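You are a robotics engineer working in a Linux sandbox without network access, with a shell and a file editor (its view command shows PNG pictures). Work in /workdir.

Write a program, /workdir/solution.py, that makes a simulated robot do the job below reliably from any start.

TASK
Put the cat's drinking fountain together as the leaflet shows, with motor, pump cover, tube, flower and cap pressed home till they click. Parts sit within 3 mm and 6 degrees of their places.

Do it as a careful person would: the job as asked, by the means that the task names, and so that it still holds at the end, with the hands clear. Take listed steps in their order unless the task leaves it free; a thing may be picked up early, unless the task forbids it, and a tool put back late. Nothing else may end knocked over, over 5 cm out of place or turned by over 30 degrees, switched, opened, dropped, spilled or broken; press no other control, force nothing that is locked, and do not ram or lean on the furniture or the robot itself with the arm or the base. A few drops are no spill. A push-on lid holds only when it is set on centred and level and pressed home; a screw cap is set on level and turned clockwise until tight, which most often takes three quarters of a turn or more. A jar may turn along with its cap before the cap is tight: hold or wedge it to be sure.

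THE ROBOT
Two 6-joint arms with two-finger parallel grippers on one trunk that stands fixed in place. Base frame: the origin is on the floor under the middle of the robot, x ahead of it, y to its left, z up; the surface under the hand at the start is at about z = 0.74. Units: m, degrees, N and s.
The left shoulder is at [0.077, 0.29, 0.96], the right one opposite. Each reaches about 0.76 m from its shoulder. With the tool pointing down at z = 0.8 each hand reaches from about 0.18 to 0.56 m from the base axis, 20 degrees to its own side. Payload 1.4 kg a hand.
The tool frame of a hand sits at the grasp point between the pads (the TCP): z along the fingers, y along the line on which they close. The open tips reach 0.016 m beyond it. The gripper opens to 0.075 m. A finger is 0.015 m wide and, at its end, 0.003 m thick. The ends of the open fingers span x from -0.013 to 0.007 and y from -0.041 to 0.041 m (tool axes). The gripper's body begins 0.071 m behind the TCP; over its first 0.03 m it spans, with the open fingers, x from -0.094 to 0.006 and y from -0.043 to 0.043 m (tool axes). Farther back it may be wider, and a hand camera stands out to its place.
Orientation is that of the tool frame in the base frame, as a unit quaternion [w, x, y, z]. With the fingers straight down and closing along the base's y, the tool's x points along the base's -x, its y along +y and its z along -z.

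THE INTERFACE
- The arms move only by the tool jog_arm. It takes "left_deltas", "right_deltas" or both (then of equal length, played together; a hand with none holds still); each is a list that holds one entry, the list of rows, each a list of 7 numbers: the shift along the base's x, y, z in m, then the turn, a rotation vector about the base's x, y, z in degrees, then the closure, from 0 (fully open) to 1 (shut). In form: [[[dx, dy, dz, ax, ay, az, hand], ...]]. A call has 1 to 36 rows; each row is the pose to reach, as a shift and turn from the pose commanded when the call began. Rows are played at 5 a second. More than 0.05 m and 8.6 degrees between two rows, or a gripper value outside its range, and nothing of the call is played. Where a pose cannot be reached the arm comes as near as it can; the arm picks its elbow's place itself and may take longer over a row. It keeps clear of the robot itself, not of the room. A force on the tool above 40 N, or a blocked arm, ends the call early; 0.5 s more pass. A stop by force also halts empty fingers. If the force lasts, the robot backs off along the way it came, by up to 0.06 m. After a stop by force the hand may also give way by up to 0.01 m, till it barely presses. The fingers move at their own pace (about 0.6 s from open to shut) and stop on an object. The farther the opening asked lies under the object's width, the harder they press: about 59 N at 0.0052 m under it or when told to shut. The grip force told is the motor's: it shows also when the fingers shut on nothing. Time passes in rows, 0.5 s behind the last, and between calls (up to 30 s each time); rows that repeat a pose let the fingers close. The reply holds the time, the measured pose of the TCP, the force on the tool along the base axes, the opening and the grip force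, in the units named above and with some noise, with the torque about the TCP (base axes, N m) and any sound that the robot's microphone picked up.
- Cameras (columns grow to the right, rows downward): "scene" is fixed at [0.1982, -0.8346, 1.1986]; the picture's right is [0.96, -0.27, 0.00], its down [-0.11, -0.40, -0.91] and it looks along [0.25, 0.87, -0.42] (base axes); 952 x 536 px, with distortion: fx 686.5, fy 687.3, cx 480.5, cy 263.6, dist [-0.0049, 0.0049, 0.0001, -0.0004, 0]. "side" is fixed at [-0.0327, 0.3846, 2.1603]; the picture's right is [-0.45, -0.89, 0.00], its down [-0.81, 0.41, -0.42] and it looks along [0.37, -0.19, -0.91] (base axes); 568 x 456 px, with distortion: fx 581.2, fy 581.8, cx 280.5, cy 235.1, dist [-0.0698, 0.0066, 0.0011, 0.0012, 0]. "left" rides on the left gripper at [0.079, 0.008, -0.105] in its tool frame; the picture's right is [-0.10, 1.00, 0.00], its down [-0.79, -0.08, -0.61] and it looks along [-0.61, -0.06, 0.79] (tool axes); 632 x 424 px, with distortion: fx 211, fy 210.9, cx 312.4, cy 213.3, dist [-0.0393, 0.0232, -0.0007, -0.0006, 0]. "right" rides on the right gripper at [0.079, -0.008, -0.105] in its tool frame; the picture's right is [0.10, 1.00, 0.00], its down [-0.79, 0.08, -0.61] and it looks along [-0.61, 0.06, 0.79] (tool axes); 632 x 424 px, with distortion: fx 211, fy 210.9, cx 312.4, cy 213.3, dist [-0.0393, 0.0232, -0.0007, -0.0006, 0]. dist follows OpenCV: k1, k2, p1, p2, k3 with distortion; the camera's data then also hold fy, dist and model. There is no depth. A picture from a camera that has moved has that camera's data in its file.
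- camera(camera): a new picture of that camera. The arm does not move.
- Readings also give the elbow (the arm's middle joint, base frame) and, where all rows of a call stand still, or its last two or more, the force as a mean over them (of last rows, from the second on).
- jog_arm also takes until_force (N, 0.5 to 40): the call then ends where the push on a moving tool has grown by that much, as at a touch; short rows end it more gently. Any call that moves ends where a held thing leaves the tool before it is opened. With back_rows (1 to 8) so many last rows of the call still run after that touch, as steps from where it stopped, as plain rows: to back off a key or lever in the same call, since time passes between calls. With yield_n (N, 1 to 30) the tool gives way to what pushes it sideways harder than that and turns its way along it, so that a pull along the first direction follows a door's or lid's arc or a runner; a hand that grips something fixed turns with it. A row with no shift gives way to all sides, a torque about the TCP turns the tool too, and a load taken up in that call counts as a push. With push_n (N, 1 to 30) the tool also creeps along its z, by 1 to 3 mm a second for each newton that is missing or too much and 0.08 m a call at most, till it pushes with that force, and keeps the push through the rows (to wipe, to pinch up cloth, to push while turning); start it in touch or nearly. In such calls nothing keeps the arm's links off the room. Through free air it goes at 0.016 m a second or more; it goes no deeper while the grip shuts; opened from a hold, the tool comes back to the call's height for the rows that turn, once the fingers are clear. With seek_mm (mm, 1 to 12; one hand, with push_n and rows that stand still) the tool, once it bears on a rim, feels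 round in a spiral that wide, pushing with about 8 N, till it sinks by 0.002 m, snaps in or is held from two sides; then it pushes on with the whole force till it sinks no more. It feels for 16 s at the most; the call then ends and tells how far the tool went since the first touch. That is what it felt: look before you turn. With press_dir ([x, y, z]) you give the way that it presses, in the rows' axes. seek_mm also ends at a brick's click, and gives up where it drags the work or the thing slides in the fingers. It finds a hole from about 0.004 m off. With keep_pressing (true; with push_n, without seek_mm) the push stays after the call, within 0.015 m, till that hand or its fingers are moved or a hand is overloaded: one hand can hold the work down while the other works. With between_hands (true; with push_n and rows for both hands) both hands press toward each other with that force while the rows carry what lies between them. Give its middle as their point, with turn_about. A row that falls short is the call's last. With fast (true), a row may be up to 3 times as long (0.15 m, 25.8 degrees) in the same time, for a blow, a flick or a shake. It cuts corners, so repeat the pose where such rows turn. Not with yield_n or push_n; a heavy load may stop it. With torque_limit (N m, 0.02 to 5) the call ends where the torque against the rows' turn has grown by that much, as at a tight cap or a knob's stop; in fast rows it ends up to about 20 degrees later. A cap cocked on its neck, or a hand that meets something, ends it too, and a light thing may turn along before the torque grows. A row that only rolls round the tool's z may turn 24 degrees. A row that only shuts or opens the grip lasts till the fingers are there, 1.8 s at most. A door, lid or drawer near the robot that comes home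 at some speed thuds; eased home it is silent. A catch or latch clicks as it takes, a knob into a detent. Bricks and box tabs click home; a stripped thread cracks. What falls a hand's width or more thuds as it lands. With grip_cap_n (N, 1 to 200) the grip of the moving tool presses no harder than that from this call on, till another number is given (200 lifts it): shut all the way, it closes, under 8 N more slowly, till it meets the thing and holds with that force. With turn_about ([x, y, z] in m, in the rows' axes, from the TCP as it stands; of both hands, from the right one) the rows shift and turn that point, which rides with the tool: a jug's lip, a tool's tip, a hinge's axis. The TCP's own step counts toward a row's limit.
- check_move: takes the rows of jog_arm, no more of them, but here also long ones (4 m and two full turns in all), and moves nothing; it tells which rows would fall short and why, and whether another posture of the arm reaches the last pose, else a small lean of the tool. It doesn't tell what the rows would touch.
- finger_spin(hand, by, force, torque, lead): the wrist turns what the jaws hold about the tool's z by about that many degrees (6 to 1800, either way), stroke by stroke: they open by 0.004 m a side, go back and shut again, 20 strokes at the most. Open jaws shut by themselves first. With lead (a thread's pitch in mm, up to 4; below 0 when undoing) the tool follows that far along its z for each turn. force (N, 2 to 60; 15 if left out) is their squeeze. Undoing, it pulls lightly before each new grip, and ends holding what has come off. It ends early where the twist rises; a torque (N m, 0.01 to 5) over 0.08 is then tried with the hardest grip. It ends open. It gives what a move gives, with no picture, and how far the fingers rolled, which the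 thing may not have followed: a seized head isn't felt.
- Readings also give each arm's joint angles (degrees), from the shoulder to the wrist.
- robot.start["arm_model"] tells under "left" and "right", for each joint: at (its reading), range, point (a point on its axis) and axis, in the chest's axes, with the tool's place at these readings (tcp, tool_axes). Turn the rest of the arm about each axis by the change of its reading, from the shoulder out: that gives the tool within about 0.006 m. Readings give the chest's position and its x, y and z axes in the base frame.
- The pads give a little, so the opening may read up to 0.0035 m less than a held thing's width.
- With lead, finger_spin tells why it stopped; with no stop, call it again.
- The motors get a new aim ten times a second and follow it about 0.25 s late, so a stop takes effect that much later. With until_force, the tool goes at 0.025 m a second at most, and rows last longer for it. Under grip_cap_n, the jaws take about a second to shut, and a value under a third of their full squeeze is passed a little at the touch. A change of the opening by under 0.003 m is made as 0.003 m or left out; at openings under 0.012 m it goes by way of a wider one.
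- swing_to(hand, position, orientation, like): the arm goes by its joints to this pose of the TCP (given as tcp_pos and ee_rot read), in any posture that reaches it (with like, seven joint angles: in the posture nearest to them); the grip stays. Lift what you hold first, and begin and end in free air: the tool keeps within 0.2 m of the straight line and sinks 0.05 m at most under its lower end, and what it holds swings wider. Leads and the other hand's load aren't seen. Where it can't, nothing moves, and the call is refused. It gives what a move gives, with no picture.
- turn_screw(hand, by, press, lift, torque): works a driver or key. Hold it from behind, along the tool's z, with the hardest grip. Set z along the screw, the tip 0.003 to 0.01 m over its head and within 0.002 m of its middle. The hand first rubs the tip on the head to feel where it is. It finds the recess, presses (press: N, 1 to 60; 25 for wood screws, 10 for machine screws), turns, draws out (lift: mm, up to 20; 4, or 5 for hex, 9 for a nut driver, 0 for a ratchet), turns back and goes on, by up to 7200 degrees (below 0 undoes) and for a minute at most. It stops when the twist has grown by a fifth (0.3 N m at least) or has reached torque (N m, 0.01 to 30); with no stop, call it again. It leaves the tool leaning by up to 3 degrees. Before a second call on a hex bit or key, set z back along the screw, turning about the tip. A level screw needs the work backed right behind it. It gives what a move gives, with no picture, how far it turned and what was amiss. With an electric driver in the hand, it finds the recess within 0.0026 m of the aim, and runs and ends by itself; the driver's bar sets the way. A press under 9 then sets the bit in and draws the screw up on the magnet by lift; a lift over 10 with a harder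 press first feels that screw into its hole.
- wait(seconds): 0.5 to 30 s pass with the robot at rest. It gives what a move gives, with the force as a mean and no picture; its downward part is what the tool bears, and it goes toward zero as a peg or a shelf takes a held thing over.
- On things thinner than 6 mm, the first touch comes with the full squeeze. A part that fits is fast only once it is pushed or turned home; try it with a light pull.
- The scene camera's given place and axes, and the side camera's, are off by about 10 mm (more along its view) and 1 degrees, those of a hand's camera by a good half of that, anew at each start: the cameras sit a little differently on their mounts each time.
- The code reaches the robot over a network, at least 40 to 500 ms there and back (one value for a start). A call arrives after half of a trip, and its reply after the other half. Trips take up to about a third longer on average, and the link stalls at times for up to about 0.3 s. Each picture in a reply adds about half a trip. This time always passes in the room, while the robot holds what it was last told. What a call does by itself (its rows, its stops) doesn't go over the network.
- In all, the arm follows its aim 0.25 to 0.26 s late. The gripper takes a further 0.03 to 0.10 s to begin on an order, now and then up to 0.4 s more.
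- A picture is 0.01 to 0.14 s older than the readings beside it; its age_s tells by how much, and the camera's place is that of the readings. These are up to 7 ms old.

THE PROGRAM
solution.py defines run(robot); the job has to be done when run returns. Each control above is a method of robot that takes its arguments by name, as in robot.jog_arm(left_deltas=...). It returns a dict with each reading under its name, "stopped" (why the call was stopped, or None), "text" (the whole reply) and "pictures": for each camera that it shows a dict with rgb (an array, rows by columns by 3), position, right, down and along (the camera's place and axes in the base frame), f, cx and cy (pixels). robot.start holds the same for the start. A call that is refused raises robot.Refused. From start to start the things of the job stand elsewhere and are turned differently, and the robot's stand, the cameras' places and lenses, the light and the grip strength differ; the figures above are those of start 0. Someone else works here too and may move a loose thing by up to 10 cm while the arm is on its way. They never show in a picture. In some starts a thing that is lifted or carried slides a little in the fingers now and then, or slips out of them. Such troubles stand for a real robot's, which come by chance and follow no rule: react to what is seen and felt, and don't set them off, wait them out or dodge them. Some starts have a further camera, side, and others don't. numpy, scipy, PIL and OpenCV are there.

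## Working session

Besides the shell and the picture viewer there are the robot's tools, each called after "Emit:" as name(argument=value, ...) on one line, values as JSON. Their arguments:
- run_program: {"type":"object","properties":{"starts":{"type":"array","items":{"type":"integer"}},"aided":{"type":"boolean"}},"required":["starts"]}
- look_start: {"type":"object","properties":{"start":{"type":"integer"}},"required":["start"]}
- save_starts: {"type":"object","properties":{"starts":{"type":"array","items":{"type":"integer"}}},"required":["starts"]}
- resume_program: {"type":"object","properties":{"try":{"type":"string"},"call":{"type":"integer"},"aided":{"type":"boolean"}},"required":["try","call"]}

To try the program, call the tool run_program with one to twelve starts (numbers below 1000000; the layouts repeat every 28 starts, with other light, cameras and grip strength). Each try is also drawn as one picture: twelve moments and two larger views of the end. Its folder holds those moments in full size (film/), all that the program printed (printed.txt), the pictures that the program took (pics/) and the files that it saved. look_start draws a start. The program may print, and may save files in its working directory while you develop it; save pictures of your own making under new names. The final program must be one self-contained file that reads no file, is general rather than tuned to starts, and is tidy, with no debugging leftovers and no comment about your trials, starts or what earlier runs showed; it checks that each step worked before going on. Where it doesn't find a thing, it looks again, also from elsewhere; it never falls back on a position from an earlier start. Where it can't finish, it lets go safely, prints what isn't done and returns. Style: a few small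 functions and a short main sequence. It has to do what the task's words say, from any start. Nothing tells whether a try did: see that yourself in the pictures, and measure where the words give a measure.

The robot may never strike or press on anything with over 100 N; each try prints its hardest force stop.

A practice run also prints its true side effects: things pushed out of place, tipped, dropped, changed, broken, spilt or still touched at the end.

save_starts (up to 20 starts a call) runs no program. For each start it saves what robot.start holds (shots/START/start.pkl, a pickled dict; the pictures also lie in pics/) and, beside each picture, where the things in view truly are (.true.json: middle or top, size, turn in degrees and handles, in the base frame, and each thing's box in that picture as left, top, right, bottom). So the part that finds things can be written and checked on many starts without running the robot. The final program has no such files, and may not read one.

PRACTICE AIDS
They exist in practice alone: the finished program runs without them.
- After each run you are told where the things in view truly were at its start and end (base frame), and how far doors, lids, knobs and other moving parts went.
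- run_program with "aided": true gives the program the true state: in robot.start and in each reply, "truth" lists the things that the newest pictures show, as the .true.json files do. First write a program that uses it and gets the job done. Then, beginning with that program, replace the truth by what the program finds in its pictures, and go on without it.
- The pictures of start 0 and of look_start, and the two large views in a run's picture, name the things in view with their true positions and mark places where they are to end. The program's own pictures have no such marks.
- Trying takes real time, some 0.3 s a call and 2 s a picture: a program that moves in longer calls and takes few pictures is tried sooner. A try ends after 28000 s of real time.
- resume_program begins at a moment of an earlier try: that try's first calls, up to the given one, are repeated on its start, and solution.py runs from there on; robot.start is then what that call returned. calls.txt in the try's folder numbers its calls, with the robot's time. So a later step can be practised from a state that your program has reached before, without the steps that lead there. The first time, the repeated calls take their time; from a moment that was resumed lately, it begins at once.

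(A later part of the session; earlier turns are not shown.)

```bash
cd /workdir; cat src/g_clear* src/h_world* src/i_plan*
```

```text
# ---------------------------------------------------------------- keeping clear

FINE = CELL / 2
BENCH = 172, 430, 892      # how far forward, sideways and up the robot keeps its hands off its own stand
FINGER_BACK = np.r_[FINGER_INNER, [(-60, 2, -34), (-80, 2, -46), (-96, 2, -54)]]


def along_line(corners, spacing):
    corners = np.array(corners, float)
    return np.concatenate([np.linspace(a, b, int(norm(b - a) / spacing) + 1, endpoint=False)
                           for a, b in zip(corners, corners[1:])] + [corners[-1:]])


def lattice(xs, ys, zs):
    return np.stack(np.meshgrid(xs, ys, zs), -1).reshape(-1, 3)


@cache
def hand_points(opening):
    """Points all over the gripper, its camera and the camera's line of sight (tool axes)."""
    finger = np.concatenate([along_line(line, 9) for line in (FINGER_OUTER, FINGER_BACK, FINGER_BACK + [0, 4, 0],
                                                              [(6, 0, 10), (6, 0, -66)])])
    palm = lattice(np.linspace(-94, 6, 7), np.linspace(-46, 46, 6), [-66])
    wrist = np.r_[lattice([-78, -10], [-30, 30], [-110, -160, -200, -240]), lattice([-140, -110], [-35, 0, 35], [-135, -195])]
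    camera = unit(lattice([-1, 0, 1], [-1, 0, 1], [0, 1])) * [22, 30, 22] + [88, 0, -120]
    lines = [along_line([(-10, 0, -113), (70, 0, -113)], 12), along_line([(16, 0, -35), (79, 0, -105)], 9)]
    return np.concatenate(both_fingers(finger, opening) + [palm, wrist, camera] + lines)


@cache
def skin_points(kind, spacing):
    """Points all over a part's outside."""
    pieces = []
    for solid in kind.solids:
        across, up = (np.linspace(low, high, int((high - low) / spacing) + 2)
                      for low, high in ((-solid.outer, solid.outer), (solid.low, solid.high)))
        points = lattice(across, across, up)
        out = spread(solid._replace(x=0, y=0), points)
        points[:, :2] *= (np.clip(out, solid.inner, solid.outer) / (out + 1e-9))[:, None]
        skin = (out > solid.outer - spacing) | (out >= solid.inner - spacing) & np.isin(points[:, 2], up[[0, -1]])
        pieces.append(points[skin] + [solid.x, solid.y, 0])
    return np.concatenate(pieces)


def cells_of(points):
    index = np.floor((points[..., :2] - GRID[0, 0, :2]) / FINE + 1).astype(int)
    return np.clip(index[..., 0], 0, 2 * len(GRID) - 1), np.clip(index[..., 1], 0, 2 * len(GRID[0]) - 1)


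def disc(radius):
    return cv2.getStructuringElement(cv2.MORPH_ELLIPSE, (2 * round(radius / FINE) + 1,) * 2)


def height_map(things):
    heights = np.zeros((2 * len(GRID), 2 * len(GRID[0])), np.float32)
    for thing in things:
        points = apply(thing.pose, skin_points(thing.kind, 1.4))
        np.maximum.at(heights, cells_of(points), np.float32(points[:, 2] - TABLE))
    return heights


def table_map(views, things):
    """Where the table is: the bare wood that the views show, and the things that stand on it."""
    wood = np.max([bare_wood(view, shades(view)) for view in views], 0)
    wood = np.kron(cv2.blur(wood, (3, 3)), np.ones((2, 2))) > .6
    table = cv2.morphologyEx(np.uint8(wood | (cv2.dilate(height_map(things), disc(8)) > 0)), cv2.MORPH_CLOSE, disc(22))
    patches, _ = ndimage.label(ndimage.binary_fill_holes(cv2.morphologyEx(table, cv2.MORPH_OPEN, disc(14))))
    return patches == np.bincount(patches[patches > 0], minlength=2).argmax()


def room_map(table):
    """The heights of what may stand round the table: all behind and beside it is taken for a wall."""
    before = np.cumsum(table[::-1], 0)[::-1] > 0
    return np.float32(np.clip(8 * (FINE * ndimage.distance_transform_edt(~before) - 6), 0, 600))


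def over_bench(points, margin):
    """How far points have to rise to be clear of the robot's stand."""
    near = (points[..., 0] < BENCH[0] + margin) & (abs(points[..., 1]) < BENCH[1] + margin)
    return near * (BENCH[2] + margin - points[..., 2])


class Ground:
    """The heights over the table of what a hand has to keep clear of."""

    def __init__(self, things, room):
        heights, self.room = height_map(things), room
        self.grown = cache(lambda margin: cv2.dilate(heights, disc(margin)))

    def crowding(self, points):
        """A cost for each set of points: the higher, the nearer they come to something."""
        cells, above = cells_of(points), points[..., 2] - TABLE
        limits = ((self.grown(2), 1, 25), (self.grown(6), 2, 1), (self.grown(12), 3, .3), (self.room, -9, 2))
        cost = sum(weight * np.sqrt((heights[cells] + spare > above).sum(-1)) for heights, spare, weight in limits)
        return np.where(over_bench(points, 0).max(-1) > 0, np.inf, cost)

    def lift(self, points):
        """How far each set of points has to rise to pass well over everything."""
        needed = np.maximum(self.grown(24)[cells_of(points)] + 20, 55)
        return np.maximum(needed + TABLE - points[..., 2], over_bench(points, 5)).max(-1).clip(0)


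# ---------------------------------------------------------------- what is known of the workplace

def overall(matches):
    count = sum(match.count for match in matches.values())
    return Match(count, sum(match.count * match.share for match in matches.values()) / max(count, 1))


class Workplace:
    """The arms, the table and the parts on it, kept up to date with each picture."""

    def __init__(self, robot):
        self.arms = [Arm(robot, 'left'), Arm(robot, 'right')]
        self.fountain = []          # the basin, then the parts that sit in it
        self.loose = []
        self.lost = []              # things that are not where they were
        self.seen = []              # the things that the last picture showed where they are taken to be
        self.site = np.zeros(3)     # where the basin was last found to stand well
        self.table = height_map([]) > 0
        self.room = height_map([])

    @property
    def things(self):
        return self.fountain + self.loose

    @property
    def basin(self):
        return self.fountain[0]

    @property
    def clicks_due(self):
        return sum(thing.kind.clicks for thing in self.fountain) - sum(arm.clicks for arm in self.arms)

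    def other(self, arm):
        return self.arms[arm is self.arms[0]]

    def nearest(self, point):
        return min(self.arms, key=lambda arm: arm.distance(point))

    def ground(self, without=None):
        return Ground([thing for thing in self.things if thing is not without], self.room)

    def look(self, arm, pushed=False):
        view = arm.view()
        if arm.held:
            if arm.width < arm.held.kind.width - 6:
                raise Trouble(f'the {arm.held.kind.name} has slipped')
            self.match_held(view, pushed)
        if arm.held and self.other(arm).post == 'watching':
            view = self.watch(arm, view)
        else:
            self.match(view)
        if arm.held:
            arm.held.pose = arm.tool @ arm.grip
        return view

    def match_held(self, view, pushed):
        """Finds how the held part lies in the fingers. A push may swivel it there; its distance hardly shows."""
        arm, thing = view.arm, view.arm.held
        frame, closing = view.tool @ shift(z=PAD), view.tool[:3, 1]
        axis = unit(np.cross(np.cross(closing, (view.tool @ arm.grip)[:3, 2]), closing))
        frame[:3, :3] = np.c_[np.cross(closing, axis), closing, axis]

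        def fitted(swivel, doubt=(.5, 1.4, .7, 2, 2)):
            thing.pose = frame @ turn('y', swivel) @ inv(frame) @ view.tool @ arm.grip
            body = Body([thing], frame, (1 if thing.kind.square else .04, *doubt))
            return fit(view, [body], self.things)[thing].share, thing.pose

        share, pose = fitted(0)
        others = [fitted(swivel) for swivel in (-5, 5) if pushed or share < .55]
        others += [fitted(0, (.5, 4, 1, 8, 4))] if share < .55 else []
        thing.pose = max([(max(share + (.08 if pushed else .2), .6), pose)] + others, key=lambda entry: entry[0])[1]
        arm.held_share = share
        arm.grip = inv(view.tool) @ thing.pose

    def watch(self, arm, own_view):
        """Finds a held part from the other hand, for it hides the fountain from its own."""
        thing, view, lift = arm.held, self.other(arm).view(), 4
        self.match(view)
        if thing.kind is DISH and thing.pose[2, 3] < TABLE + DISH.home + 14:
            # How far the tube stands out of the dish's collar tells the dish's height.
            tube = Thing(TUBE, shift(*thing.pose[:2, 3], TABLE + TUBE.home))
            if fit(own_view, [on_table(tube, .7, 4, 0, 0)], [tube, thing])[tube].share > .5:
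                thing.pose, lift = raised(thing.pose, TABLE + TUBE.home - tube.pose[2, 3]), .1
        if fit(view, [on_table(thing, 4, lift, 1, 1.5)], self.things)[thing].share > .45 or lift < 1:
            arm.learn(arm.reading, thing.pose @ inv(arm.grip))
        return view

    def match(self, view):
        """Finds where the tool is among the things, and looks for those that are not in their places."""
        held = [arm.held for arm in self.arms]
        groups = [self.fountain] + [[thing] for thing in self.loose if thing not in held and norm(thing.middle - view.eye) < 450]
        tool, poses, doubt = view.tool, [thing.pose for thing in self.things], view.arm.doubt(view.reading)
        doubt *= view.arm.post != 'watching'
        groups, missed, self.seen = [group for group in groups if group], [], []
        while groups:
            matches = fit(view, [on_table(group[0], 2.5, spin=1.5)._replace(things=group) for group in groups], self.things, doubt)
            matches = [overall({thing: matches[thing] for thing in group}) for group in groups]
            self.shares = {group[0]: match for group, match in zip(groups, matches)}
            poor = [count > 0 and share < .45 for count, share in matches]
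            if not any(poor):
                self.seen = [thing for group, match in zip(groups, matches) if match.count >= 12 for thing in group]
                view.arm.learn(view.reading, view.tool)
                break
            missed += [group for group, match, bad in zip(groups, matches, poor) if bad and match.count >= 20]
            groups = [group for group, bad in zip(groups, poor) if not bad]
            view.tool = tool
            for thing, pose in zip(self.things, poses):
                thing.pose = pose
        for group in missed:
            if self.follow(view, group):
                self.seen += group
            else:
                group[0].misses += 1
                if group[0].misses > 3:
                    self.lose(group[0])
        for thing in self.seen:
            thing.misses = 0

    def follow(self, view, group):
        """Looks for a thing that may have been moved: a large one by its outline, a small one by its colour."""
        thing, poses = group[0], [member.pose for member in group]
        if thing.kind.square:
            for doubt in (10, 44):
                match = overall(fit(view, [on_table(thing, doubt, spin=3)._replace(things=group)], self.things))
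                if match.count > 150 and match.share > .6:
                    return True
                for member, pose in zip(group, poses):
                    member.pose = pose
            return False
        found = [sighting for sighting in sightings(view, [(thing.kind, thing.lying)])
                 if sighting.quality > .45 and norm(sighting.thing.middle - thing.middle) < 130]
        for best, *_ in choose(found, [thing.kind], taken=[other for other in self.things if other is not thing]):
            thing.pose = settled(best)
        return thing.pose is not poses[0]

    def lose(self, thing):
        """Takes it that a thing is not where it was."""
        thing.misses = 4
        self.loose = [other for other in self.loose if other is not thing]
        self.lost = [other for other in self.lost if other is not thing] + [thing]

    def missing(self):
        kinds = [BASIN] + STEPS
        for thing in self.things:
            kinds.remove(thing.kind)
        return kinds

    def complete(self):
        return not self.missing() and self.basin.misses < 4

    def take_in(self, found, least=.1):
        """Adds the missing things that the sightings show."""
        for best, *_ in choose(found, self.missing(), taken=self.things, least=least):
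            (self.fountain if best.thing.kind is BASIN else self.loose).append(Thing(best.thing.kind, settled(best)))


# ---------------------------------------------------------------- planning

HOP = 3.0       # the cost of setting a part down on the way and gripping it anew
TAKE, LEAVE = 16, 10    # how much wider than a part the fingers open to take it, and to leave it in its seat


def grasp_at(height, lean):
    """The tool's pose in a part's frame when it has this lean and its fingertips are at this height."""
    tip = 5 * np.cos(np.radians(lean)) + 6 * abs(np.sin(np.radians(lean)))
    return shift(z=height + tip) @ pointing(0, lean) @ shift(z=-PAD)


def grasps_for(thing):
    kind = thing.kind
    leans = range(-120, 121, 5) if thing.lying else range(0 if kind.square else -50, 51, 5)
    return np.array([turn('z', spin) @ grasp_at(kind.grip, lean)
                     for lean in leans for spin in range(0, 90 if kind.square else 1, 15)])


def spins_for(kind):
    """The turns about its axis that leave a part as it is."""
    return turn('z', np.arange(0, 360, 90 if kind.square else 15))


def strain(arm, tools, ground, opening, rise, seat=False, most=25):
    """How awkward the tool's poses are to come down to from rise mm higher; endless where they cannot be had."""
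    cost = np.full(len(tools), np.inf)
    leeway = np.minimum(arm.leeway(tools), arm.leeway(raised(tools, rise)))
    fine = leeway > 0
    tools = tools[fine]
    lean, wrist = angle_of(-tools[:, 2, 0], -tools[:, 2, 2]), arm.joints_for(tools)[:, 4:] - [90, 0]
    cost[fine] = (ground.crowding(apply(np.float32(tools), np.float32(hand_points(min(opening, WIDEST)))))
                  + ((lean - 8) / (14 if seat else 45)) ** 2 + ((wrist / [60, 140]) ** 2).sum(1)
                  + 2 * np.maximum(1 - leeway[fine] / 25, 0) ** 2)
    return np.where(cost < most, cost, np.inf)


def strain_at(arm, kind, places, grasps, ground, seat=False, most=25):
    """The same for each place, each grasp of a part there and each spin, if the fingers point down and close level."""
    holds = spins_for(kind) @ grasps[:, None]
    upward = np.einsum('pi,gsij->jpgs', places[:, 2, :3], holds[..., :3, 1:3])
    slant = np.where(places[:, 2, 2] > .6, .15, .55)[:, None, None]
    place, grasp, spin = fine = np.nonzero((abs(upward[0]) < slant) & (upward[1] < -.55))
    opening, rise = (LEAVE, max(kind.mouth + 12, 85) - kind.home) if seat else (TAKE, 20)
    cost = np.full(upward.shape[1:], np.inf)
    tools = raised(places[place] @ holds[grasp, spin], kind.drop * seat)
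    cost[fine] = strain(arm, tools, ground, kind.width + opening, rise, seat, most)
    return cost


def free_places(work, thing, ground, barred=False):
    """Poses in which a part can rest on the table, clear of its edge and of all else."""
    kind = thing.kind
    free = (cv2.erode(np.uint8(work.table), disc(16)) > 0) & (ground.grown(12) == 0) & ~np.asarray(barred)
    spots = GRID[::7, ::7].reshape(-1, 3) * [1, 1, 0]
    spots = spots[free[cells_of(spots)] & (np.min([arm.distance(spots) for arm in work.arms], 0) < 580)]
    rests = list(turn('z', np.arange(0, 90 if kind.square else 1, 15)) @ resting(kind))
    if thing.lying:
        rests += list(turn('z', np.arange(0, 360, 30)) @ resting(kind, True))
    skin, found = skin_points(kind, 10), []
    for rest in rests:
        places = shifted(np.tile(rest, (len(spots), 1, 1)), spots)
        places = places[free[cells_of(apply(places, skin))].all(-1)]
        places = places[np.argsort(norm(places[:, :3, 3] - (work.basin.middle + thing.middle) / 2, axis=1))]
        found.append(places[:100 if kind.square else 200] if rest[2, 2] > .6 else places[:120:4])
    return np.concatenate(found)


def free_seats(work, kind):
    """The seats for a part that are still empty, in the basin's frame."""
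    seats = [shift(x, y, kind.home) for x, y in kind.seats]
    taken = [(inv(work.basin.pose) @ thing.pose)[:3, 3] for thing in work.fountain if thing.kind is kind]
    return np.array([seat for seat in seats if all(norm(seat[:3, 3] - spot) > 10 for spot in taken)])


Move = namedtuple('Move', 'arm grasp place is_seat')


def next_move(work, thing, barred=None):
    """The first move on the easiest way for a part to its seat, or else out of a barred area.

    The way may lead over places on the table where the part is gripped anew or by the other hand.
    """
    kind, ground, grasps = thing.kind, work.ground(thing), grasps_for(thing)

    def costs(places, seat=False):
        return np.stack([strain_at(arm, kind, places, grasps, ground, seat) for arm in work.arms], 1)

    here, tools = costs(thing.pose[None])[0], thing.pose @ spins_for(kind) @ grasps[:, None]
    for arm, tool in thing.failed:
        here[work.arms.index(arm)] += 4 * (np.einsum('gsij,ij->gs', tools[..., :3, :3], tool[:3, :3]) > 2.8)
    if barred is None:
        goals = free_seats(work, kind)
        at_goals = costs(work.basin.pose @ goals, True).min(-1)
    else:
        goals = free_places(work, thing, ground, barred)
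        at_goals = costs(goals).min(-1)
        at_goals += at_goals.min((1, 2), keepdims=True, initial=np.inf)
    onward = direct = at_goals.min(0, initial=np.inf)
    if (here.min(-1) + direct).min() >= here.min() + direct.min() + HOP:
        stops = free_places(work, thing, ground)
        at_stops = costs(stops).min(-1)
        for _ in range(2):
            via = at_stops + (at_stops + onward).min((1, 2), keepdims=True, initial=np.inf) + HOP
            onward = np.minimum(direct, via.min(0, initial=np.inf))
    total = here + onward[..., None]
    if np.isinf(total.min()):
        return None
    hand, grasp, spin = np.unravel_index(total.argmin(), total.shape)
    arrives = direct[hand, grasp] <= onward[hand, grasp]
    place = goals[at_goals[:, hand, grasp].argmin()] if arrives else stops[via[:, hand, grasp].argmin()]
    return Move(work.arms[hand], spins_for(kind)[spin] @ grasps[grasp], place, arrives and barred is None)


def spun_to_suit(work, arm, places, seat=False):
    """Which of the places suits the part as it lies in the fingers, and turned how."""
    kind = arm.held.kind
    cost = strain_at(arm, kind, places, inv(arm.grip)[None], work.ground(arm.held), seat, 120)[:, 0]
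    if np.isinf(cost.min(initial=np.inf)):
        raise Trouble(f'the {kind.name} lies badly in the fingers')
    place, spin = np.unravel_index(cost.argmin(), cost.shape)
    return places[place] @ spins_for(kind)[spin]


def swept(thing, by, margin):
    """The part of the table that a thing passes over when it is shifted, with a margin."""
    points = apply(thing.pose, skin_points(thing.kind, 10))
    area = outline_mask(height_map([]).shape, [np.c_[cells_of(np.r_[points, points + by])[::-1]]])
    return cv2.dilate(area, disc(margin)) > 0


def in_the_way(work, area):
    return [thing for thing in work.loose if area[cells_of(apply(thing.pose, skin_points(thing.kind, 10)))].any()]


def hindrance(work, basin):
    """How awkward a fountain in this place makes it to take the farthest parts, and to get at the seats by its wall."""
    ground = Ground([basin] + [Thing(kind, raised(basin.pose, kind.home)) for kind in (SLEEVE, TUBE)], work.room)
    far = [thing for thing in work.loose if work.nearest(thing.middle).distance(thing.middle) > 530 and not thing.lying]
    seated = [Thing(kind, basin.pose @ shift(*kind.seats[0], kind.home)) for kind in (CARTRIDGE, FLOAT)]
    return sum(min(15, *(strain_at(arm, thing.kind, thing.pose[None], grasps_for(thing), ground, thing in seated).min()
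                         for arm in work.arms)) for thing in far + seated)


def basin_shift(work):
    """The shift of the basin that brings it well within reach and disturbs the fewest parts."""
    def effort(by):
        left, right = (arm.distance(work.basin.middle + by) for arm in work.arms)
        reach = (.12 * max(min(left, right) - 510, 0) + np.interp(left, (510, 545, 590), (0, 1.5, 7))
                 + np.interp(right, (530, 570, 610), (0, 1.5, 6)))
        if not by.any():
            return reach
        if not work.table[cells_of(apply(shifted(work.basin.pose, by), lattice([-88, 88], [-88, 88], [0])))].all():
            return np.inf
        aside = in_the_way(work, swept(work.basin, by, 14))
        return reach + 1.5 + norm(by) / 70 + sum(1 + 5 * thing.kind.square for thing in aside)

    shifts = lattice(np.arange(-150, 1, 10.0), np.arange(-120, 121, 20.0), [0])
    options = sorted(((effort(by), by) for by in shifts), key=lambda option: option[0])[:60]
    return min(options, key=lambda option: option[0] + hindrance(work, Thing(BASIN, shifted(work.basin.pose, option[1]))))[1]


def wall_grasp(work, by):
    """The arm and the grasp of the basin's wall with which it is best shifted."""
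    grasps = np.array([turn('z', wall) @ shift(along, side * 77.6) @ grasp_at(BASIN.grip, lean) for wall in range(0, 360, 90)
                       for side in (-1, 1) for along in range(-45, 46, 15) for lean in range(0, 41, 5)])
    tools, ground = work.basin.pose @ grasps, work.ground(work.basin)
    cost = np.array([strain(arm, tools, ground, 30, 35) + strain(arm, shifted(tools, by), ground, 30, 35) for arm in work.arms])
    if np.isinf(cost.min()):
        raise Trouble('the basin is out of reach')
    hand, grasp = np.unravel_index(cost.argmin(), cost.shape)
    return work.arms[hand], grasps[grasp]


def dragging_grasp(work, arm, thing):
    """The pose of the shut fingers, in a far part's frame, from which they come down on its top or behind its rim."""
    top = apply(thing.pose, skin_points(thing.kind, 10))[:, 2].max()
    spot = shift(*thing.middle[:2], top + 6) @ turn('z', arm.heading(thing.middle))
    if thing.kind.square:
        spot = spot @ shift(-58 / abs((inv(thing.pose) @ spot)[:2, 0]).max())
    tools = np.array([spot @ pointing(0, lean) @ turn('z', roll) @ shift(z=-TIP) for lean in range(20, 66, 5) for roll in (-90, 90)])
    cost = strain(arm, tools, work.ground(thing), 0, 20)
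    if np.isinf(cost.min()):
        work.lose(thing)
        raise Trouble(f'the {thing.kind.name} is out of reach')
    return inv(thing.pose) @ tools[cost.argmin()]


def pressing_grasp(work, thing):
    """The arm, the tool's pose in a seated part's frame and the opening with which fingertips best press on it."""
    ground = work.ground(thing)
    for height, opening in thing.kind.faces:
        grasps = np.concatenate([spins_for(thing.kind) @ grasp_at(height + 2, lean) for lean in range(0, 46, 5)])
        cost = np.array([sum(strain(arm, thing.pose @ grasps, ground, opening + wider, 30, True) for wider in (0, 8))
                         for arm in work.arms])
        if np.isfinite(cost.min()):
            hand, grasp = np.unravel_index(cost.argmin(), cost.shape)
            return work.arms[hand], raised(grasps[grasp], 4), opening
    raise Trouble(f'the {thing.kind.name} is out of reach')
```

```bash
cd /workdir; cat src/c_view* src/d_find* src/f_survey*
```

```text
# ---------------------------------------------------------------- pictures

# The two edges of a finger that its camera sees against the room (tool axes, y from the pad).
FINGER_OUTER = np.array([(5.6, 2.4, 15.8), (5.7, 5.4, -.3), (5.8, 7.4, -11.6), (5.9, 12.9, -25.1),
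                         (5.9, 18.7, -38.8), (5.9, 22.3, -47.7)])
FINGER_INNER = np.array([(6, .3, 16), (-5, 0, 15.7), (-13.2, .1, 7.1), (-18.5, .1, .8), (-31.3, 1, -13),
                         (-41.1, 1.6, -24)])
FINGER_ROOT = np.array([(7, 0, -68), (7, 23, -53), (7, 23, -68), (-94, 0, -68), (-94, 8, -68)])
PALM = np.array([(x, y, z) for x in (8, -90) for y in (-50, 50) for z in (-64, -110)])
TONES = np.float32([(1 / 3, .82, .47), (1 / 3, 0, -.94), (1 / 3, -.82, .47)])     # to brightness and two hues


def both_fingers(points, opening):
    points = points + [0, opening / 2, 0]
    return [points, points * [1, -1, 1]]


@dataclass(eq=False)
class Fingers:
    pose: np.ndarray
    opening: float

    def edges(self, eye):
        pieces = []
        for line, outward in ((FINGER_OUTER, 1), (FINGER_INNER, -1)):
            for points, sign in zip(both_fingers(line, self.opening), (outward, -outward)):
                along = np.diff(points, axis=0)
                pieces += [(points[:-1] + share * along, unit(along), 0 * along + [0, sign, 0], 0 * along + LIGHTER)
                           for share in (.1, .3, .5, .7, .9)]
        return map(np.concatenate, zip(*pieces))


def sample(image, pixels, how=cv2.INTER_LINEAR):
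    """An image's values at pixels (an array of rows of them)."""
    pixels = np.clip(pixels, -9, 9999).astype(np.float32)
    if not pixels.size:
        return np.zeros(pixels.shape[:2] + image.shape[2:], image.dtype)
    return cv2.remap(image, pixels, None, how, borderMode=cv2.BORDER_REPLICATE)


def contrast(before, after, side):
    """How strong the edges between two samples are; nothing where they change the wrong way."""
    change = after - before
    return np.sqrt(np.einsum('...i,...i', change, change)) * (np.einsum('...i,...i', change, np.float32(side)) >= 0)


def outline_mask(shape, pixel_sets):
    mask = np.zeros(shape[:2], np.uint8)
    for pixels in pixel_sets:
        cv2.fillConvexPoly(mask, cv2.convexHull(np.round(np.clip(pixels, -9999, 9999)).astype(np.int32)), 1)
    return mask


class View:
    """A hand camera's picture, with the best guess of where the tool truly was."""

    def __init__(self, picture, tool, mount, opening=None):
        self.tool, self.mount = tool, mount
        self.focal = np.array([picture['f'], picture.get('fy', picture['f'])])
        self.centre = np.array([picture['cx'], picture['cy']])
        self.lens = np.array(picture.get('dist', [0] * 5), float)
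        self.rgb = np.asarray(picture['rgb'], np.float32)
        self.smooth = cv2.GaussianBlur(self.rgb @ TONES / self.rgb.mean(), (0, 0), .6)
        covers = [] if opening is None else both_fingers(np.r_[FINGER_OUTER, FINGER_INNER, FINGER_ROOT], opening) + [PALM]
        mask = outline_mask(self.rgb.shape, [self.project(apply(tool, points)) for points in covers])
        mask[[0, -1]] = mask[:, [0, -1]] = 1
        self.clear = 1 - cv2.dilate(mask, np.ones((5, 5), np.uint8))

    @property
    def eye(self):
        return apply(self.tool, self.mount[:3, 3])

    def project(self, points):
        points = apply(inv(self.tool @ self.mount), points)
        depth = np.maximum(points[..., 2], .3 * np.hypot(points[..., 0], points[..., 1]) + 1e-6)
        x, y = points[..., 0] / depth, points[..., 1] / depth
        k1, k2, p1, p2, k3 = self.lens
        r = x * x + y * y
        stretch = 1 + r * (k1 + r * (k2 + r * k3))
        bent = [x * stretch + 2 * p1 * x * y + p2 * (r + 2 * x * x), y * stretch + 2 * p2 * x * y + p1 * (r + 2 * y * y)]
        return np.stack(bent, -1) * self.focal + self.centre

    def shows(self, points):
        return sample(self.clear, self.project(points)[None], cv2.INTER_NEAREST)[0] > 0

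    def find_edges(self, pixels, normals, side, reach):
        """How far along their normals the picture's edges lie from the pixels, and how sure each is."""
        steps = np.arange(-reach - 1, reach + 1.1, .5)
        lines = pixels[:, None] + normals[:, None] * steps[:, None]
        beside = (normals[:, ::-1] * [1, -1])[:, None]
        profile = sum(sample(self.smooth, lines + k * beside, cv2.INTER_CUBIC) for k in (-1, 0, 1)) / 3
        strength = contrast(profile[:, :-2], profile[:, 2:], side[:, None])
        low, middle, high, steps = strength[:, :-2], strength[:, 1:-1], strength[:, 2:], steps[2:-2]
        score = (middle >= np.maximum(low, high)) * np.minimum(middle, .15) * np.exp(-(steps / reach) ** 2)
        best = np.arange(len(pixels)), score.argmax(1)
        low, middle, high = low[best], middle[best], high[best]
        offset = steps[best[1]] + np.clip(.25 * (low - high) / np.minimum(low - 2 * middle + high, -1e-9), -.25, .25)
        return offset, np.clip((middle - .012) / .05, 0, 1) * (score[best] > 0)


# ---------------------------------------------------------------- fitting outlines to a picture

# Things that move as one: the frame of their freedom, and how far they may be off in it (mm, degrees).
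Body = namedtuple('Body', 'things frame doubt')
Edges = namedtuple('Edges', 'points normals side weight')
Match = namedtuple('Match', 'count share')


def visible_edges(view, thing, scene):
    points, along, outward, side = thing.edges(apply(inv(thing.pose), view.eye))
    keep = view.shows(apply(thing.pose, points))
    keep[keep] = ~hidden(apply(thing.pose, points[keep]), view.eye, scene, thing)
    at, ahead, outside = view.project(apply(thing.pose, np.array([points, points + .1 * along, points + .1 * outward])))
    normals = unit(ahead - at)[:, ::-1] * [1, -1]
    normals *= np.where(((outside - at) * normals).sum(1) < 0, -1, 1)[:, None]
    return Edges(points[keep], normals[keep], side[keep], np.minimum(6 * norm(ahead - at, axis=1), 1.5)[keep])


def gather(edges, things):
    """The edges of several things as one set, in the base frame."""
    placed = [edges[thing]._replace(points=apply(thing.pose, edges[thing].points)) for thing in things]
    return Edges(*map(np.concatenate, zip(*placed)))


def best_shift(view, edges, frame, doubt):
    """The shift in a frame, within two and a half times the doubt, that lays the edges best on the picture's."""
    points, normals, side, _ = (values[::len(edges.points) // 160 + 1] for values in edges)
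    if len(points) < 8 or max(doubt) < 1.5:
        return np.zeros(3)
    spacing = max(1.2 if min(doubt) < 1.5 else 2.0, max(doubt) / 16)
    counts = [int(2.5 * value / spacing) * (value >= 1.5) for value in doubt]
    shifts = spacing * np.stack(np.meshgrid(*[np.arange(-n, n + 1) for n in counts]), -1).reshape(-1, 3)
    pixels = view.project(points + (shifts @ frame[:3, :3].T)[:, None])
    across, along = (np.minimum(contrast(sample(view.smooth, pixels - 1.5 * way), sample(view.smooth, pixels + 1.5 * way), sign), .3)
                     for way, sign in ((normals, side), (normals[:, ::-1] * [1, -1], EITHER)))
    score = (across - .7 * along).mean(1) - .001 * ((shifts / np.maximum(doubt, 1.5)) ** 2).sum(1)
    return shifts[score.argmax()]


def fit(view, bodies, scene, tool_doubt=(0,) * 6, search=True):
    """Moves the bodies and the view's tool till the outlines lie on the picture's edges.

    Tells for each thing how many of its edge points should show, and which share of them does.
    """
    things = list(dict.fromkeys(thing for body in bodies for thing in body.things))
    bodies = [Body(things, view.tool, tool_doubt)] + bodies
    doubt = np.maximum([body.doubt for body in bodies], 1e-3)
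    moved = np.zeros(doubt.shape)

    def move(index, step):
        moved[index] += step
        frame = bodies[index].frame
        motion = frame @ twist(step) @ inv(frame)
        if index == 0:
            view.tool = inv(motion) @ view.tool
        else:
            for thing in bodies[index].things:
                thing.pose = motion @ thing.pose

    edges = {thing: visible_edges(view, thing, scene) for thing in things}
    if search:
        for index, body in enumerate(bodies):
            move(index, np.r_[best_shift(view, gather(edges, body.things), body.frame, doubt[index, :3]), 0, 0, 0])
        edges = {thing: visible_edges(view, thing, scene) for thing in things}
    owner = np.repeat(np.arange(len(things)), [len(edges[thing].side) for thing in things])
    if len(owner) == 0:
        return dict.fromkeys(things, Match(0, 0))
    members = [np.isin(owner, [things.index(thing) for thing in body.things])[:, None] for body in bodies]
    for reach in (4, 3, 2, 1.5, 1.5):
        points, normals, side, worth = gather(edges, things)
        pixels = view.project(points)
        offset, sure = view.find_edges(pixels, normals, side, reach)
        slope = ((view.project(points + .01 * np.eye(3)[:, None]) - pixels) * normals).sum(-1).T / .01
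        effect = np.hstack([member * np.c_[slope @ body.frame[:3, :3],
                                           np.radians(np.cross(points - body.frame[:3, 3], slope) @ body.frame[:3, :3])]
                            for member, body in zip(members, bodies)])
        steps, firmness = np.zeros(doubt.size), doubt.ravel() ** -2
        for _ in range(3):
            weight = worth * sure / (1 + ((offset - effect @ steps) * 3 / reach) ** 2)
            steps = np.linalg.solve(effect.T * weight @ effect + np.diag(firmness),
                                    effect.T @ (weight * offset) - firmness * moved.ravel())
        for index, step in enumerate(steps.reshape(-1, 6)):
            move(index, step)
    met = sure * (abs(offset) < .8)
    return {thing: Match((owner == k).sum(), met[owner == k].sum() / max(1, (owner == k).sum()))
            for k, thing in enumerate(things)}


def true_mount(picture, tool, opening):
    """Where a camera sits on its gripper, from where it shows the fingers."""
    camera = shift(*1000 * np.array(picture['position']))
    camera[:3, :3] = Rotation.from_matrix(np.transpose([picture[key] for key in ('right', 'down', 'along')])).as_matrix()
    view, fingers = View(picture, tool, inv(tool) @ camera), Fingers(tool, opening)
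    match = fit(view, [Body([fingers], camera, (5.5, 5.5, 5.5, .5, .5, .5))], [])[fingers]
    return inv(fingers.pose) @ camera, match.share


# ---------------------------------------------------------------- finding parts by colour

# Warmth, tint and brightness (logarithms, against the table's wood): from, to.
COLOURS = {
    'wood': ((-.1, .09), (-.035, .035), (-.8, .4)),
    'teal': ((-.7, -.36), (-.18, -.02), (-.9, .5)),
    'blue': ((-1.1, -.46), (.07, .3), (-1.3, .2)),
    'red': ((-.02, .6), (.2, .8), (-1.6, 0)),
    'yellow': ((.1, .8), (-.7, -.18), (-.6, .7)),
    'green': ((-.4, .03), (-.7, -.09), (-1.1, .3)),
    'beige': ((-.23, -.12), (-.03, .02), (-.1, .6)),
    'white': ((-.42, -.22), (0, .09), (.05, 1)),
    'grey': ((-.44, -.27), (.02, .1), (-.42, .22)),
    'pale': ((-.42, -.2), (0, .09), (-.5, 1)),
    'black': ((-.46, -.15), (-.01, .11), (-1.8, -.45))}
CELL = 4.0
GRID = np.stack(np.meshgrid(np.arange(120, 930, CELL), np.arange(-780, 780, CELL), [TABLE], indexing='ij'), -1)[:, :, 0]

Sighting = namedtuple('Sighting', 'thing view quality')


def shades(view):
    """The picture in warmth, tint and brightness against the table's wood."""
    red, green, blue = np.log(cv2.GaussianBlur(view.rgb, (0, 0), .7) + 8).transpose(2, 0, 1)
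    image = np.dstack([(red - blue) / 2, (red + blue) / 2 - green, green])
    points = GRID[::3, 45:-45:3].reshape(-1, 3)
    values = sample(image, view.project(points)[None])[0]
    wood = view.shows(points) & (values[:, 0] > .26) & (values[:, 2] > 3.9)
    return image - np.median(values[wood], 0) if wood.any() else image


def likeness(image, colour):
    excess = [np.maximum(low - channel, channel - high) / soft
              for channel, (low, high), soft in zip(cv2.split(image), COLOURS[colour], (.05, .03, .2))]
    return np.clip(1 - np.maximum.reduce(excess), 0, 1)


def plan_view(view, image, level):
    """The image laid out over the grid at a level, and where it is seen well."""
    points = (GRID + [0, 0, level - TABLE]).astype(np.float32)
    near = norm(points - view.eye, axis=-1) < 580
    pixels = np.zeros(near.shape + (2,), np.float32)
    pixels[near] = view.project(points[near])
    return sample(image, pixels), sample(view.clear, pixels, cv2.INTER_NEAREST)


def bare_wood(view, image):
    values, seen = plan_view(view, image, TABLE)
    return likeness(values, 'wood') * seen


def stencils(kind, pose, level):
    """Averaging masks for a level cut through a resting part: its face, a band round that, the table round it."""
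    count = int((1.42 * kind.radius + kind.height / 2 + 12) / CELL)
    steps = CELL * np.arange(-count, count + 1)
    points = apply(inv(pose), np.stack(np.meshgrid(steps, steps, [level], indexing='ij'), -1)[:, :, 0])
    face = kind.solids[0]
    away = outside(face, points)
    hole = (spread(face, points) < face.inner) & (pose[2, 2] > .6) & (not face.square)
    return [np.float32(mask / mask.sum()) for mask in ((away < 0) & ~hole, (away >= 0) & (away < 4), (away > 4) & (away < 12))]


def candidates(view, image, wood, kind, lying):
    """Poses where the picture has a patch of the part's colour, shape and size on the wood, best first."""
    face, rest = kind.solids[0], resting(kind, lying)
    level = Thing(kind, rest).middle[2] if lying else TABLE + face.high - (6 if kind is ROTOR else 1.5)
    values, seen = plan_view(view, image, level)
    colour, green = (likeness(values, name) * seen for name in (face.colour, 'green'))
    if kind is BASIN:
        colour *= likeness(plan_view(view, image, TABLE + 2)[0], face.colour)
    poses = turn('z', np.arange(0, 180, 12) if lying else np.arange(0, 90, 7.5) if kind.square else [0]) @ rest
    masks = [stencils(kind, pose, level) for pose in poses]
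    scores = np.array([cv2.filter2D(colour, -1, inside - around, borderType=cv2.BORDER_CONSTANT)
                       for inside, _, around in masks])
    best, found = scores.max(0), []
    for i, j in np.argwhere((best > .25) & (best == cv2.dilate(best, np.ones((9, 9))))):
        k = scores[:, i, j].argmax()
        _, band, around = masks[k]
        score = best[i, j] * min(1, (cv2.getRectSubPix(wood, around.shape, (float(j), float(i))) * around).sum() / .4)
        if kind is FILTER:
            score *= min(1, (cv2.getRectSubPix(green, band.shape, (float(j), float(i))) * band).sum() / .25)
        if score > .25:
            found.append((shift(*GRID[i, j, :2]) @ poses[k], score))
    return sorted(found, key=lambda entry: -entry[1])[:1 + len(kind.seats)]


def on_table(thing, doubt, lift=.2, tilt=.1, spin=4):
    """A thing's freedom where it rests on the table."""
    return Body([thing], shift(*thing.middle), (doubt, doubt, lift, tilt, tilt, spin))


def sightings(view, sought):
    """All places where the picture may show the sought parts (kind, lying), each fitted and rated."""
    image, found = shades(view), []
    wood = bare_wood(view, image)
    for kind, lying in sought:
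        for pose, score in candidates(view, image, wood, kind, lying):
            middle = Thing(kind, pose).middle
            for angle in (0, 180) if lying else kind.turns:
                thing = Thing(kind, shift(*middle) @ turn('z', angle) @ shift(*-middle) @ pose)
                for _ in range(2 * kind.square):
                    fit(view, [on_table(thing, 8, 1.4, 1, 8)], [thing])
                match = fit(view, [on_table(thing, 6 if lying else 3, 5, 2, 8)], [thing], search=False)[thing]
                if match.count > 15:
                    found.append(Sighting(thing, view, score * match.share ** 2))
    return found


# ---------------------------------------------------------------- surveying the table

def spot_of(sighting, error):
    """Where a sighted thing's middle lies in the plane, if the arm's readings have this error."""
    thing, view = sighting.thing, sighting.view
    tool = view.arm.truly(view.reading, error)
    eye, middle = apply(tool @ inv(view.tool), np.array([view.eye, thing.middle]))
    height = Thing(thing.kind, resting(thing.kind, thing.lying)).middle[2]
    return (eye + (middle - eye) * (height - eye[2]) / (middle[2] - eye[2]))[:2]


def agree(one, other, within):
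    axis = 2 if one.lying else 0
    turned_alike = one.pose[:3, axis] @ other.pose[:3, axis] > .9 or not (one.lying or one.kind is BASIN)
    return one.kind is other.kind and one.lying == other.lying and turned_alike and norm(one.middle - other.middle) < within


def choose(found, wanted, within=14, taken=(), least=.1):
    """The wanted kinds' most likely things, each as its best sightings from the different views."""
    groups = []
    for seed in found:
        alike = sorted((other for other in found if agree(seed.thing, other.thing, within)), key=lambda other: other.quality)
        groups.append(sorted({other.view: other for other in alike}.values(), key=lambda other: -other.quality))
    wanted, taken, chosen = list(wanted), list(taken), []
    for group in sorted(groups, key=lambda group: -sum(sighting.quality ** 2 for sighting in group)):
        thing = group[0].thing
        free = all(norm((thing.middle - other.middle)[:2]) > .9 * (thing.kind.radius + other.kind.radius) for other in taken)
        if thing.kind in wanted and free and sum(sighting.quality ** 2 for sighting in group) > least:
            wanted.remove(thing.kind)
            taken.append(thing)
            chosen.append(group)
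    return chosen


def calibrate(arms, views):
    """Finds the arms' errors roughly, as those that put each part in one place from all views."""
    marks = (SLEEVE, FLOAT, CARTRIDGE, CAP, FLOWER, MOTOR, COVER, HOLDER, DISH)
    found = [sighting for view in views for sighting in sightings(view, [(kind, False) for kind in marks])]
    groups = choose([sighting for sighting in found if sighting.quality > .3], marks, within=70)

    def misfit(values):
        errors = dict(zip(arms, values.reshape(2, 9) * ARM_DOUBT))
        spots = [np.array([spot_of(sighting, errors[sighting.view.arm]) for sighting in group]) for group in groups]
        drift = [step_between(view.reading, view.arm.truly(view.reading, errors[view.arm]))[:3] for view in views]
        return np.concatenate([(spot - spot.mean(0)).ravel() / 2.5 for spot in spots] + [values, np.ravel(drift) / 12])

    values = least_squares(misfit, np.zeros(18), loss='soft_l1', max_nfev=12).x
    for arm, error in zip(arms, values.reshape(2, 9) * ARM_DOUBT):
        arm.error, arm.error_spread = error, np.diag(ARM_DOUBT / 3) ** 2


def settled(sighting):
    """The pose of a sighted thing, put exactly to rest on the table."""
    thing = sighting.thing
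    axis = thing.pose[:3, 2 if thing.lying else 0]
    spot = spot_of(sighting, sighting.view.arm.error)
    return shift(*spot) @ turn('z', angle_of(axis[1], axis[0])) @ resting(thing.kind, thing.lying)
```

```bash
cd /workdir/dev; cat q; cat wrap.py; cat sh2.py; cat st.py; cat tz.py
```

```text
#!/bin/bash
# q RUN from to : compact trace
./p $1 $2 $3 400 | sed 's/ jog / /;s/relerr /e/;s/ tilt / t/;s/ foot / f/;s/ lag / L/;s/ look / @/;s/ corr / /;s/ held / h/' | cut -c1-${4:-125}
# development wrapper: logs every call for offline replay, and prints errors against the truth
import os,sys,pickle,time,zlib,traceback,functools
os.environ.setdefault('OMP_NUM_THREADS','1');os.environ.setdefault('OPENBLAS_NUM_THREADS','1')
import numpy as np,cv2
cv2.setNumThreads(1)
np.set_printoptions(precision=1,suppress=True,linewidth=200)
NAMES={'fountain basin':'basin','pump motor':'motor','pump rotor':'rotor','pump cover':'pump cover','pump sleeve':'sleeve','riser tube':'tube','mineral cartridge':'cartridge','level float':'float','filter holder':'filter holder','carbon filter':'filter','drinking dish':'dish','flower spout':'flower','bubbler cap':'cap'}
class End(BaseException): pass
def read(path):
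    with open(path,'rb') as f:
        while True:
            try: yield pickle.load(f)
            except EOFError: return
class Proxy:
    def __init__(s,robot,replay=None,upto=None,out='log.pkl'):
        s.r=robot;s.n=0;s.upto=upto;s.old=read(replay) if replay else None
        s.f=open(out,'wb') if out else None;s.truth=[];s.Refused=robot.Refused if robot else RuntimeError
        s.start=next(s.old)[2] if replay else robot.start;s.rec('start',{},s.start)
    def rec(s,name,kw,o):
        if s.f: pickle.dump((name,kw,o),s.f);s.f.flush()
        s.o=o
        if o.get('truth'): s.truth=o['truth']
    def __getattr__(s,name):
        def call(**kw):
            s.n+=1
            if s.old and (s.upto is None or s.n<=s.upto):
                e=next(s.old,None)
                if e is None or e[0]!=name: raise End('replay ends at %d: %s'%(s.n,e and e[0]))
                o=e[2]
            elif s.r is None: raise End('upto')
            else: o=getattr(s.r,name)(**kw)
            s.rec(name,kw,o);return o
        return call
def instrument(F,P,out):
    def say(*a): print('#%d'%P.n,*a,file=out,flush=True)
    def true(t):
        c=[u for u in P.truth if NAMES.get(u['name'])==t.kind.name]
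        return min(c,key=lambda u:np.linalg.norm(1000*np.array(u['centre'])-t.middle)) if c else None
    def terr(t):
        u=true(t);return 1000*np.array(u['centre'])-t.middle if u else np.full(3,np.nan)
    S={}
    def heldinfo(arm):
        w=S.get('w');t=arm.held
        if not(t and w and w.fountain):return ''
        u,b=true(t),true(w.basin)
        if not(u and b):return ''
        est=F.Thing(t.kind,arm.tool@arm.grip)
        d=(1000*(np.array(u['centre'])-b['centre'])-(est.middle-w.basin.middle))
        return 'relerr %s foot %.1f/%.0f tilt %.1f/%d'%(d,est.pose[2,3]-740,1000*u['foot_top_z'][0]-740,np.degrees(np.arccos(min(1,est.pose[2,2]))),u['tilt'])
    mv=F.Arm.move
    def move(arm,*a,**k):
        try: return mv(arm,*a,**k)
        finally:
            ex=[l[:150] for l in arm.reply['text'].split('\n') if not l.startswith(('left_','right_','chest','time_s','stops so','left joints','right joints'))]
            say('   jog',arm.hand[0],sys._getframe(2 if sys._getframe(1).f_code.co_name in('nudge','rise') else 1).f_code.co_name,arm.tool[:3,3],'lag',arm.lag,'F %.1f w %.1f'%(arm.push,arm.width),heldinfo(arm),*ex)
    F.Arm.move=move
    mt=F.Workplace.match
    def match(w,view):
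        S['w']=w;S['view']=view;t0=view.tool;mt(w,view);a=view.arm
        say('  look',a.hand[0],'corr',F.step_between(t0,view.tool),'held %.2f'%a.held_share if a.held else '',heldinfo(a),' '.join('%s %d/%.0f'%(t.kind.name[-6:][:4],c,100*s) for t,(c,s) in getattr(w,'shares',{}).items() if c>0 and (s<.7 or t.kind is F.BASIN)))
    F.Workplace.match=match
    wa=F.Workplace.watch
    def watch(w,arm,own):
        v=wa(w,arm,own);say('  watch',heldinfo(arm));return v
    F.Workplace.watch=watch
    lo=F.Workplace.lose
    def lose(w,t):
        say('LOSE',t.kind.name,t.middle,'true off',terr(t));lo(w,t)
    F.Workplace.lose=lose
    fo=F.Workplace.follow
    def follow(w,view,group,*a):
        p=group[0].middle;r=fo(w,view,group,*a);say('  follow',group[0].kind.name,p,'->',group[0].middle,r,'true off',terr(group[0]));return r
    F.Workplace.follow=follow
    def traced(name,after=None):
        fn=getattr(F,name,None)
        if fn is None:return
        def short(a):
            if isinstance(a,F.Thing):return '%s%s'%(a.kind.name,a.middle)
            if isinstance(a,F.Kind):return a.name
            if isinstance(a,F.Arm):return a.hand
            if isinstance(a,np.ndarray):return str(a) if a.size<7 else str(a.reshape(-1,4,4)[0,:3,3]) if a.shape[-2:]==(4,4) else ''
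            return '' if hasattr(a,'fountain') else str(a)[:60]
        def g(*a,**k):
            say(name.upper(),*map(short,a))
            try:r=fn(*a,**k)
            except F.Trouble as e:
                if not hasattr(e,'said'):e.said=1;say('TROUBLE',type(e).__name__,e)
                raise
            if after:after(r,*a)
            return r
        setattr(F,name,g)
    def aft_survey(r,w,*a):say(' map',len(w.things),[k.name for k in w.missing()],' '.join('%s%s'%(t.kind.name[-6:],terr(t)[:2].round()) for t in w.things),[a.error for a in w.arms])
    def aft_move(m,w,t,*a):
        if m:
            T=t.pose@m.grasp;say(' plan',m.arm.hand,'lean %.0f r %.0f'%(F.angle_of(-m.grasp[2,0],-m.grasp[2,2]),np.linalg.norm((T[:3,3]-m.arm.base)[:2])),'joints',m.arm.joints_for(T).round(),'to',m.place[:3,3],m.is_seat)
        else: say(' no plan')
    def aft_insert(r,w,*a):
        t=w.fountain[-1];u=true(t);say(' seated',t.kind.name,'off',terr(t)-terr(w.basin),u and (u['foot_top_z'],u['tilt'],u['yaw']),true(w.basin) and true(w.basin)['yaw'],'check %d/%.2f %.1f'%(*w.check[0],w.check[1]),w.check[2],'due',w.clicks_due)
    traced('survey',aft_survey);traced('next_move',aft_move);traced('insert',aft_insert)
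    for n in('pick','put_down','slide_basin','enter','sink','press','come_to_watch','release','let_go','drag','press_on','rescue','check_seated','fetch','clear'):traced(n)
    return S
def main(robot,replay=None,upto=None):
    import fountain as F
    __import__('shutil').copy('/workdir/dev/fountain.py','used.txt');P=Proxy(robot,replay,upto);out=open('trace.txt','w');instrument(F,P,out);t=time.time()
    try: F.run(P)
    except Exception: traceback.print_exc(file=out);print(traceback.format_exc().split('\n')[-2])
    out.flush();print('calls',P.n,'real %.0f cpu %.0f'%(time.time()-t,time.process_time()))
from dsl import *
run=sys.argv[1];ns=list(map(int,sys.argv[2].split(',')));sc=float(sys.argv[3]);box=tuple(map(int,sys.argv[4].split(',')));ims=[];raw=len(sys.argv)>5
for e in looks(run):
    if ns and e['n']>=ns[0]:
        ns.pop(0);f,l=things_of(e['post']);v=View(e['pic'],e['post']['tool'],e['mount'],e['width'])
        if e['held'] is not None:l[e['held']].pose=v.tool@e['post']['grip']
        ims.append(draw(v,[] if raw else f+l,box,sc,1.3,text=str(e['n'])))
sheet(ims,'../v/a.png',min(len(ims),max(1,int(1950/ims[0].shape[1]))))
# replay a run with its own code, calling back after each call: st.replay(run, upto, fn(F,w,P))
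import sys,os,types
os.environ.setdefault('OMP_NUM_THREADS','1');os.environ.setdefault('OPENBLAS_NUM_THREADS','1')
import numpy as np,wrap,pickle
def tools(run):
    fn='/workdir/runs/%s/tools.pkl'%run
    if os.path.exists(fn):return pickle.load(open(fn,'rb'))
    F=types.ModuleType('used');sys.modules['used']=F;exec(open('/workdir/runs/%s/used.txt'%run).read(),F.__dict__);F.print=lambda *a:0
    P=wrap.Proxy(None,'/workdir/runs/%s/log.pkl'%run,None,None);W=F.Workplace;ws=[];out={}
    F.Workplace=lambda r:(ws.append(W(r)),ws[0])[1]
    def rec(a):
        w=ws[0];out[P.n]=dict(hand=a.hand,tool=a.tool,reading=a.reading,width=a.width,held=a.held and a.held.kind.name,grip=a.grip,f=[(t.kind.name,t.pose.copy()) for t in w.fountain],truth=P.truth,joints=a.joints(a.reading),
          W=np.r_[a.reply.get(a.hand+'_mean force',a.reply[a.hand+'_ft_force']),a.reply[a.hand+'_wrist_torque']],base=a.base,lag=a.lag)
    mv=F.Arm.move
    def move(a,*x,**k):
        try:return mv(a,*x,**k)
        finally:rec(a)
    F.Arm.move=move;lk=W.look
    def look(w,a,*x,**k):
        v=lk(w,a,*x,**k);rec(a);return v
    W.look=look
    try:F.run(P)
    except BaseException as e:print(run,P.n,repr(e)[:80])
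    pickle.dump(out,open(fn,'wb'));return out
if __name__=='__main__':
    from multiprocessing import Pool
    Pool(2,maxtasksperchild=1).map(tools,sys.argv[1:],1)
import sys,wrap,numpy as np
run,a,b=sys.argv[1],int(sys.argv[2]),int(sys.argv[3]);names=sys.argv[4].split(',')
for n,(name,kw,o) in enumerate(wrap.read('/workdir/runs/%s/log.pkl'%run)):
    if n>b:break
    if n>=a:
        t=o.get('truth') or []
        s=' | '.join('%s %s t%s'%(u['name'][-6:],(1000*np.array(u['centre'])).round(1).tolist(),u['tilt']) for k in names for u in t if k in u['name'])
        h=[l for l in o['text'].split('\n') if 'heard' in l]
        hand='left' if 'left_deltas' in kw else 'right' if 'right_deltas' in kw else None
        f=(o.get(hand+'_mean force') or o.get(hand+'_ft_force'),o.get(hand+'_wrist_torque')) if hand else ''
        print(n,name[:3],s,f,*h)
```

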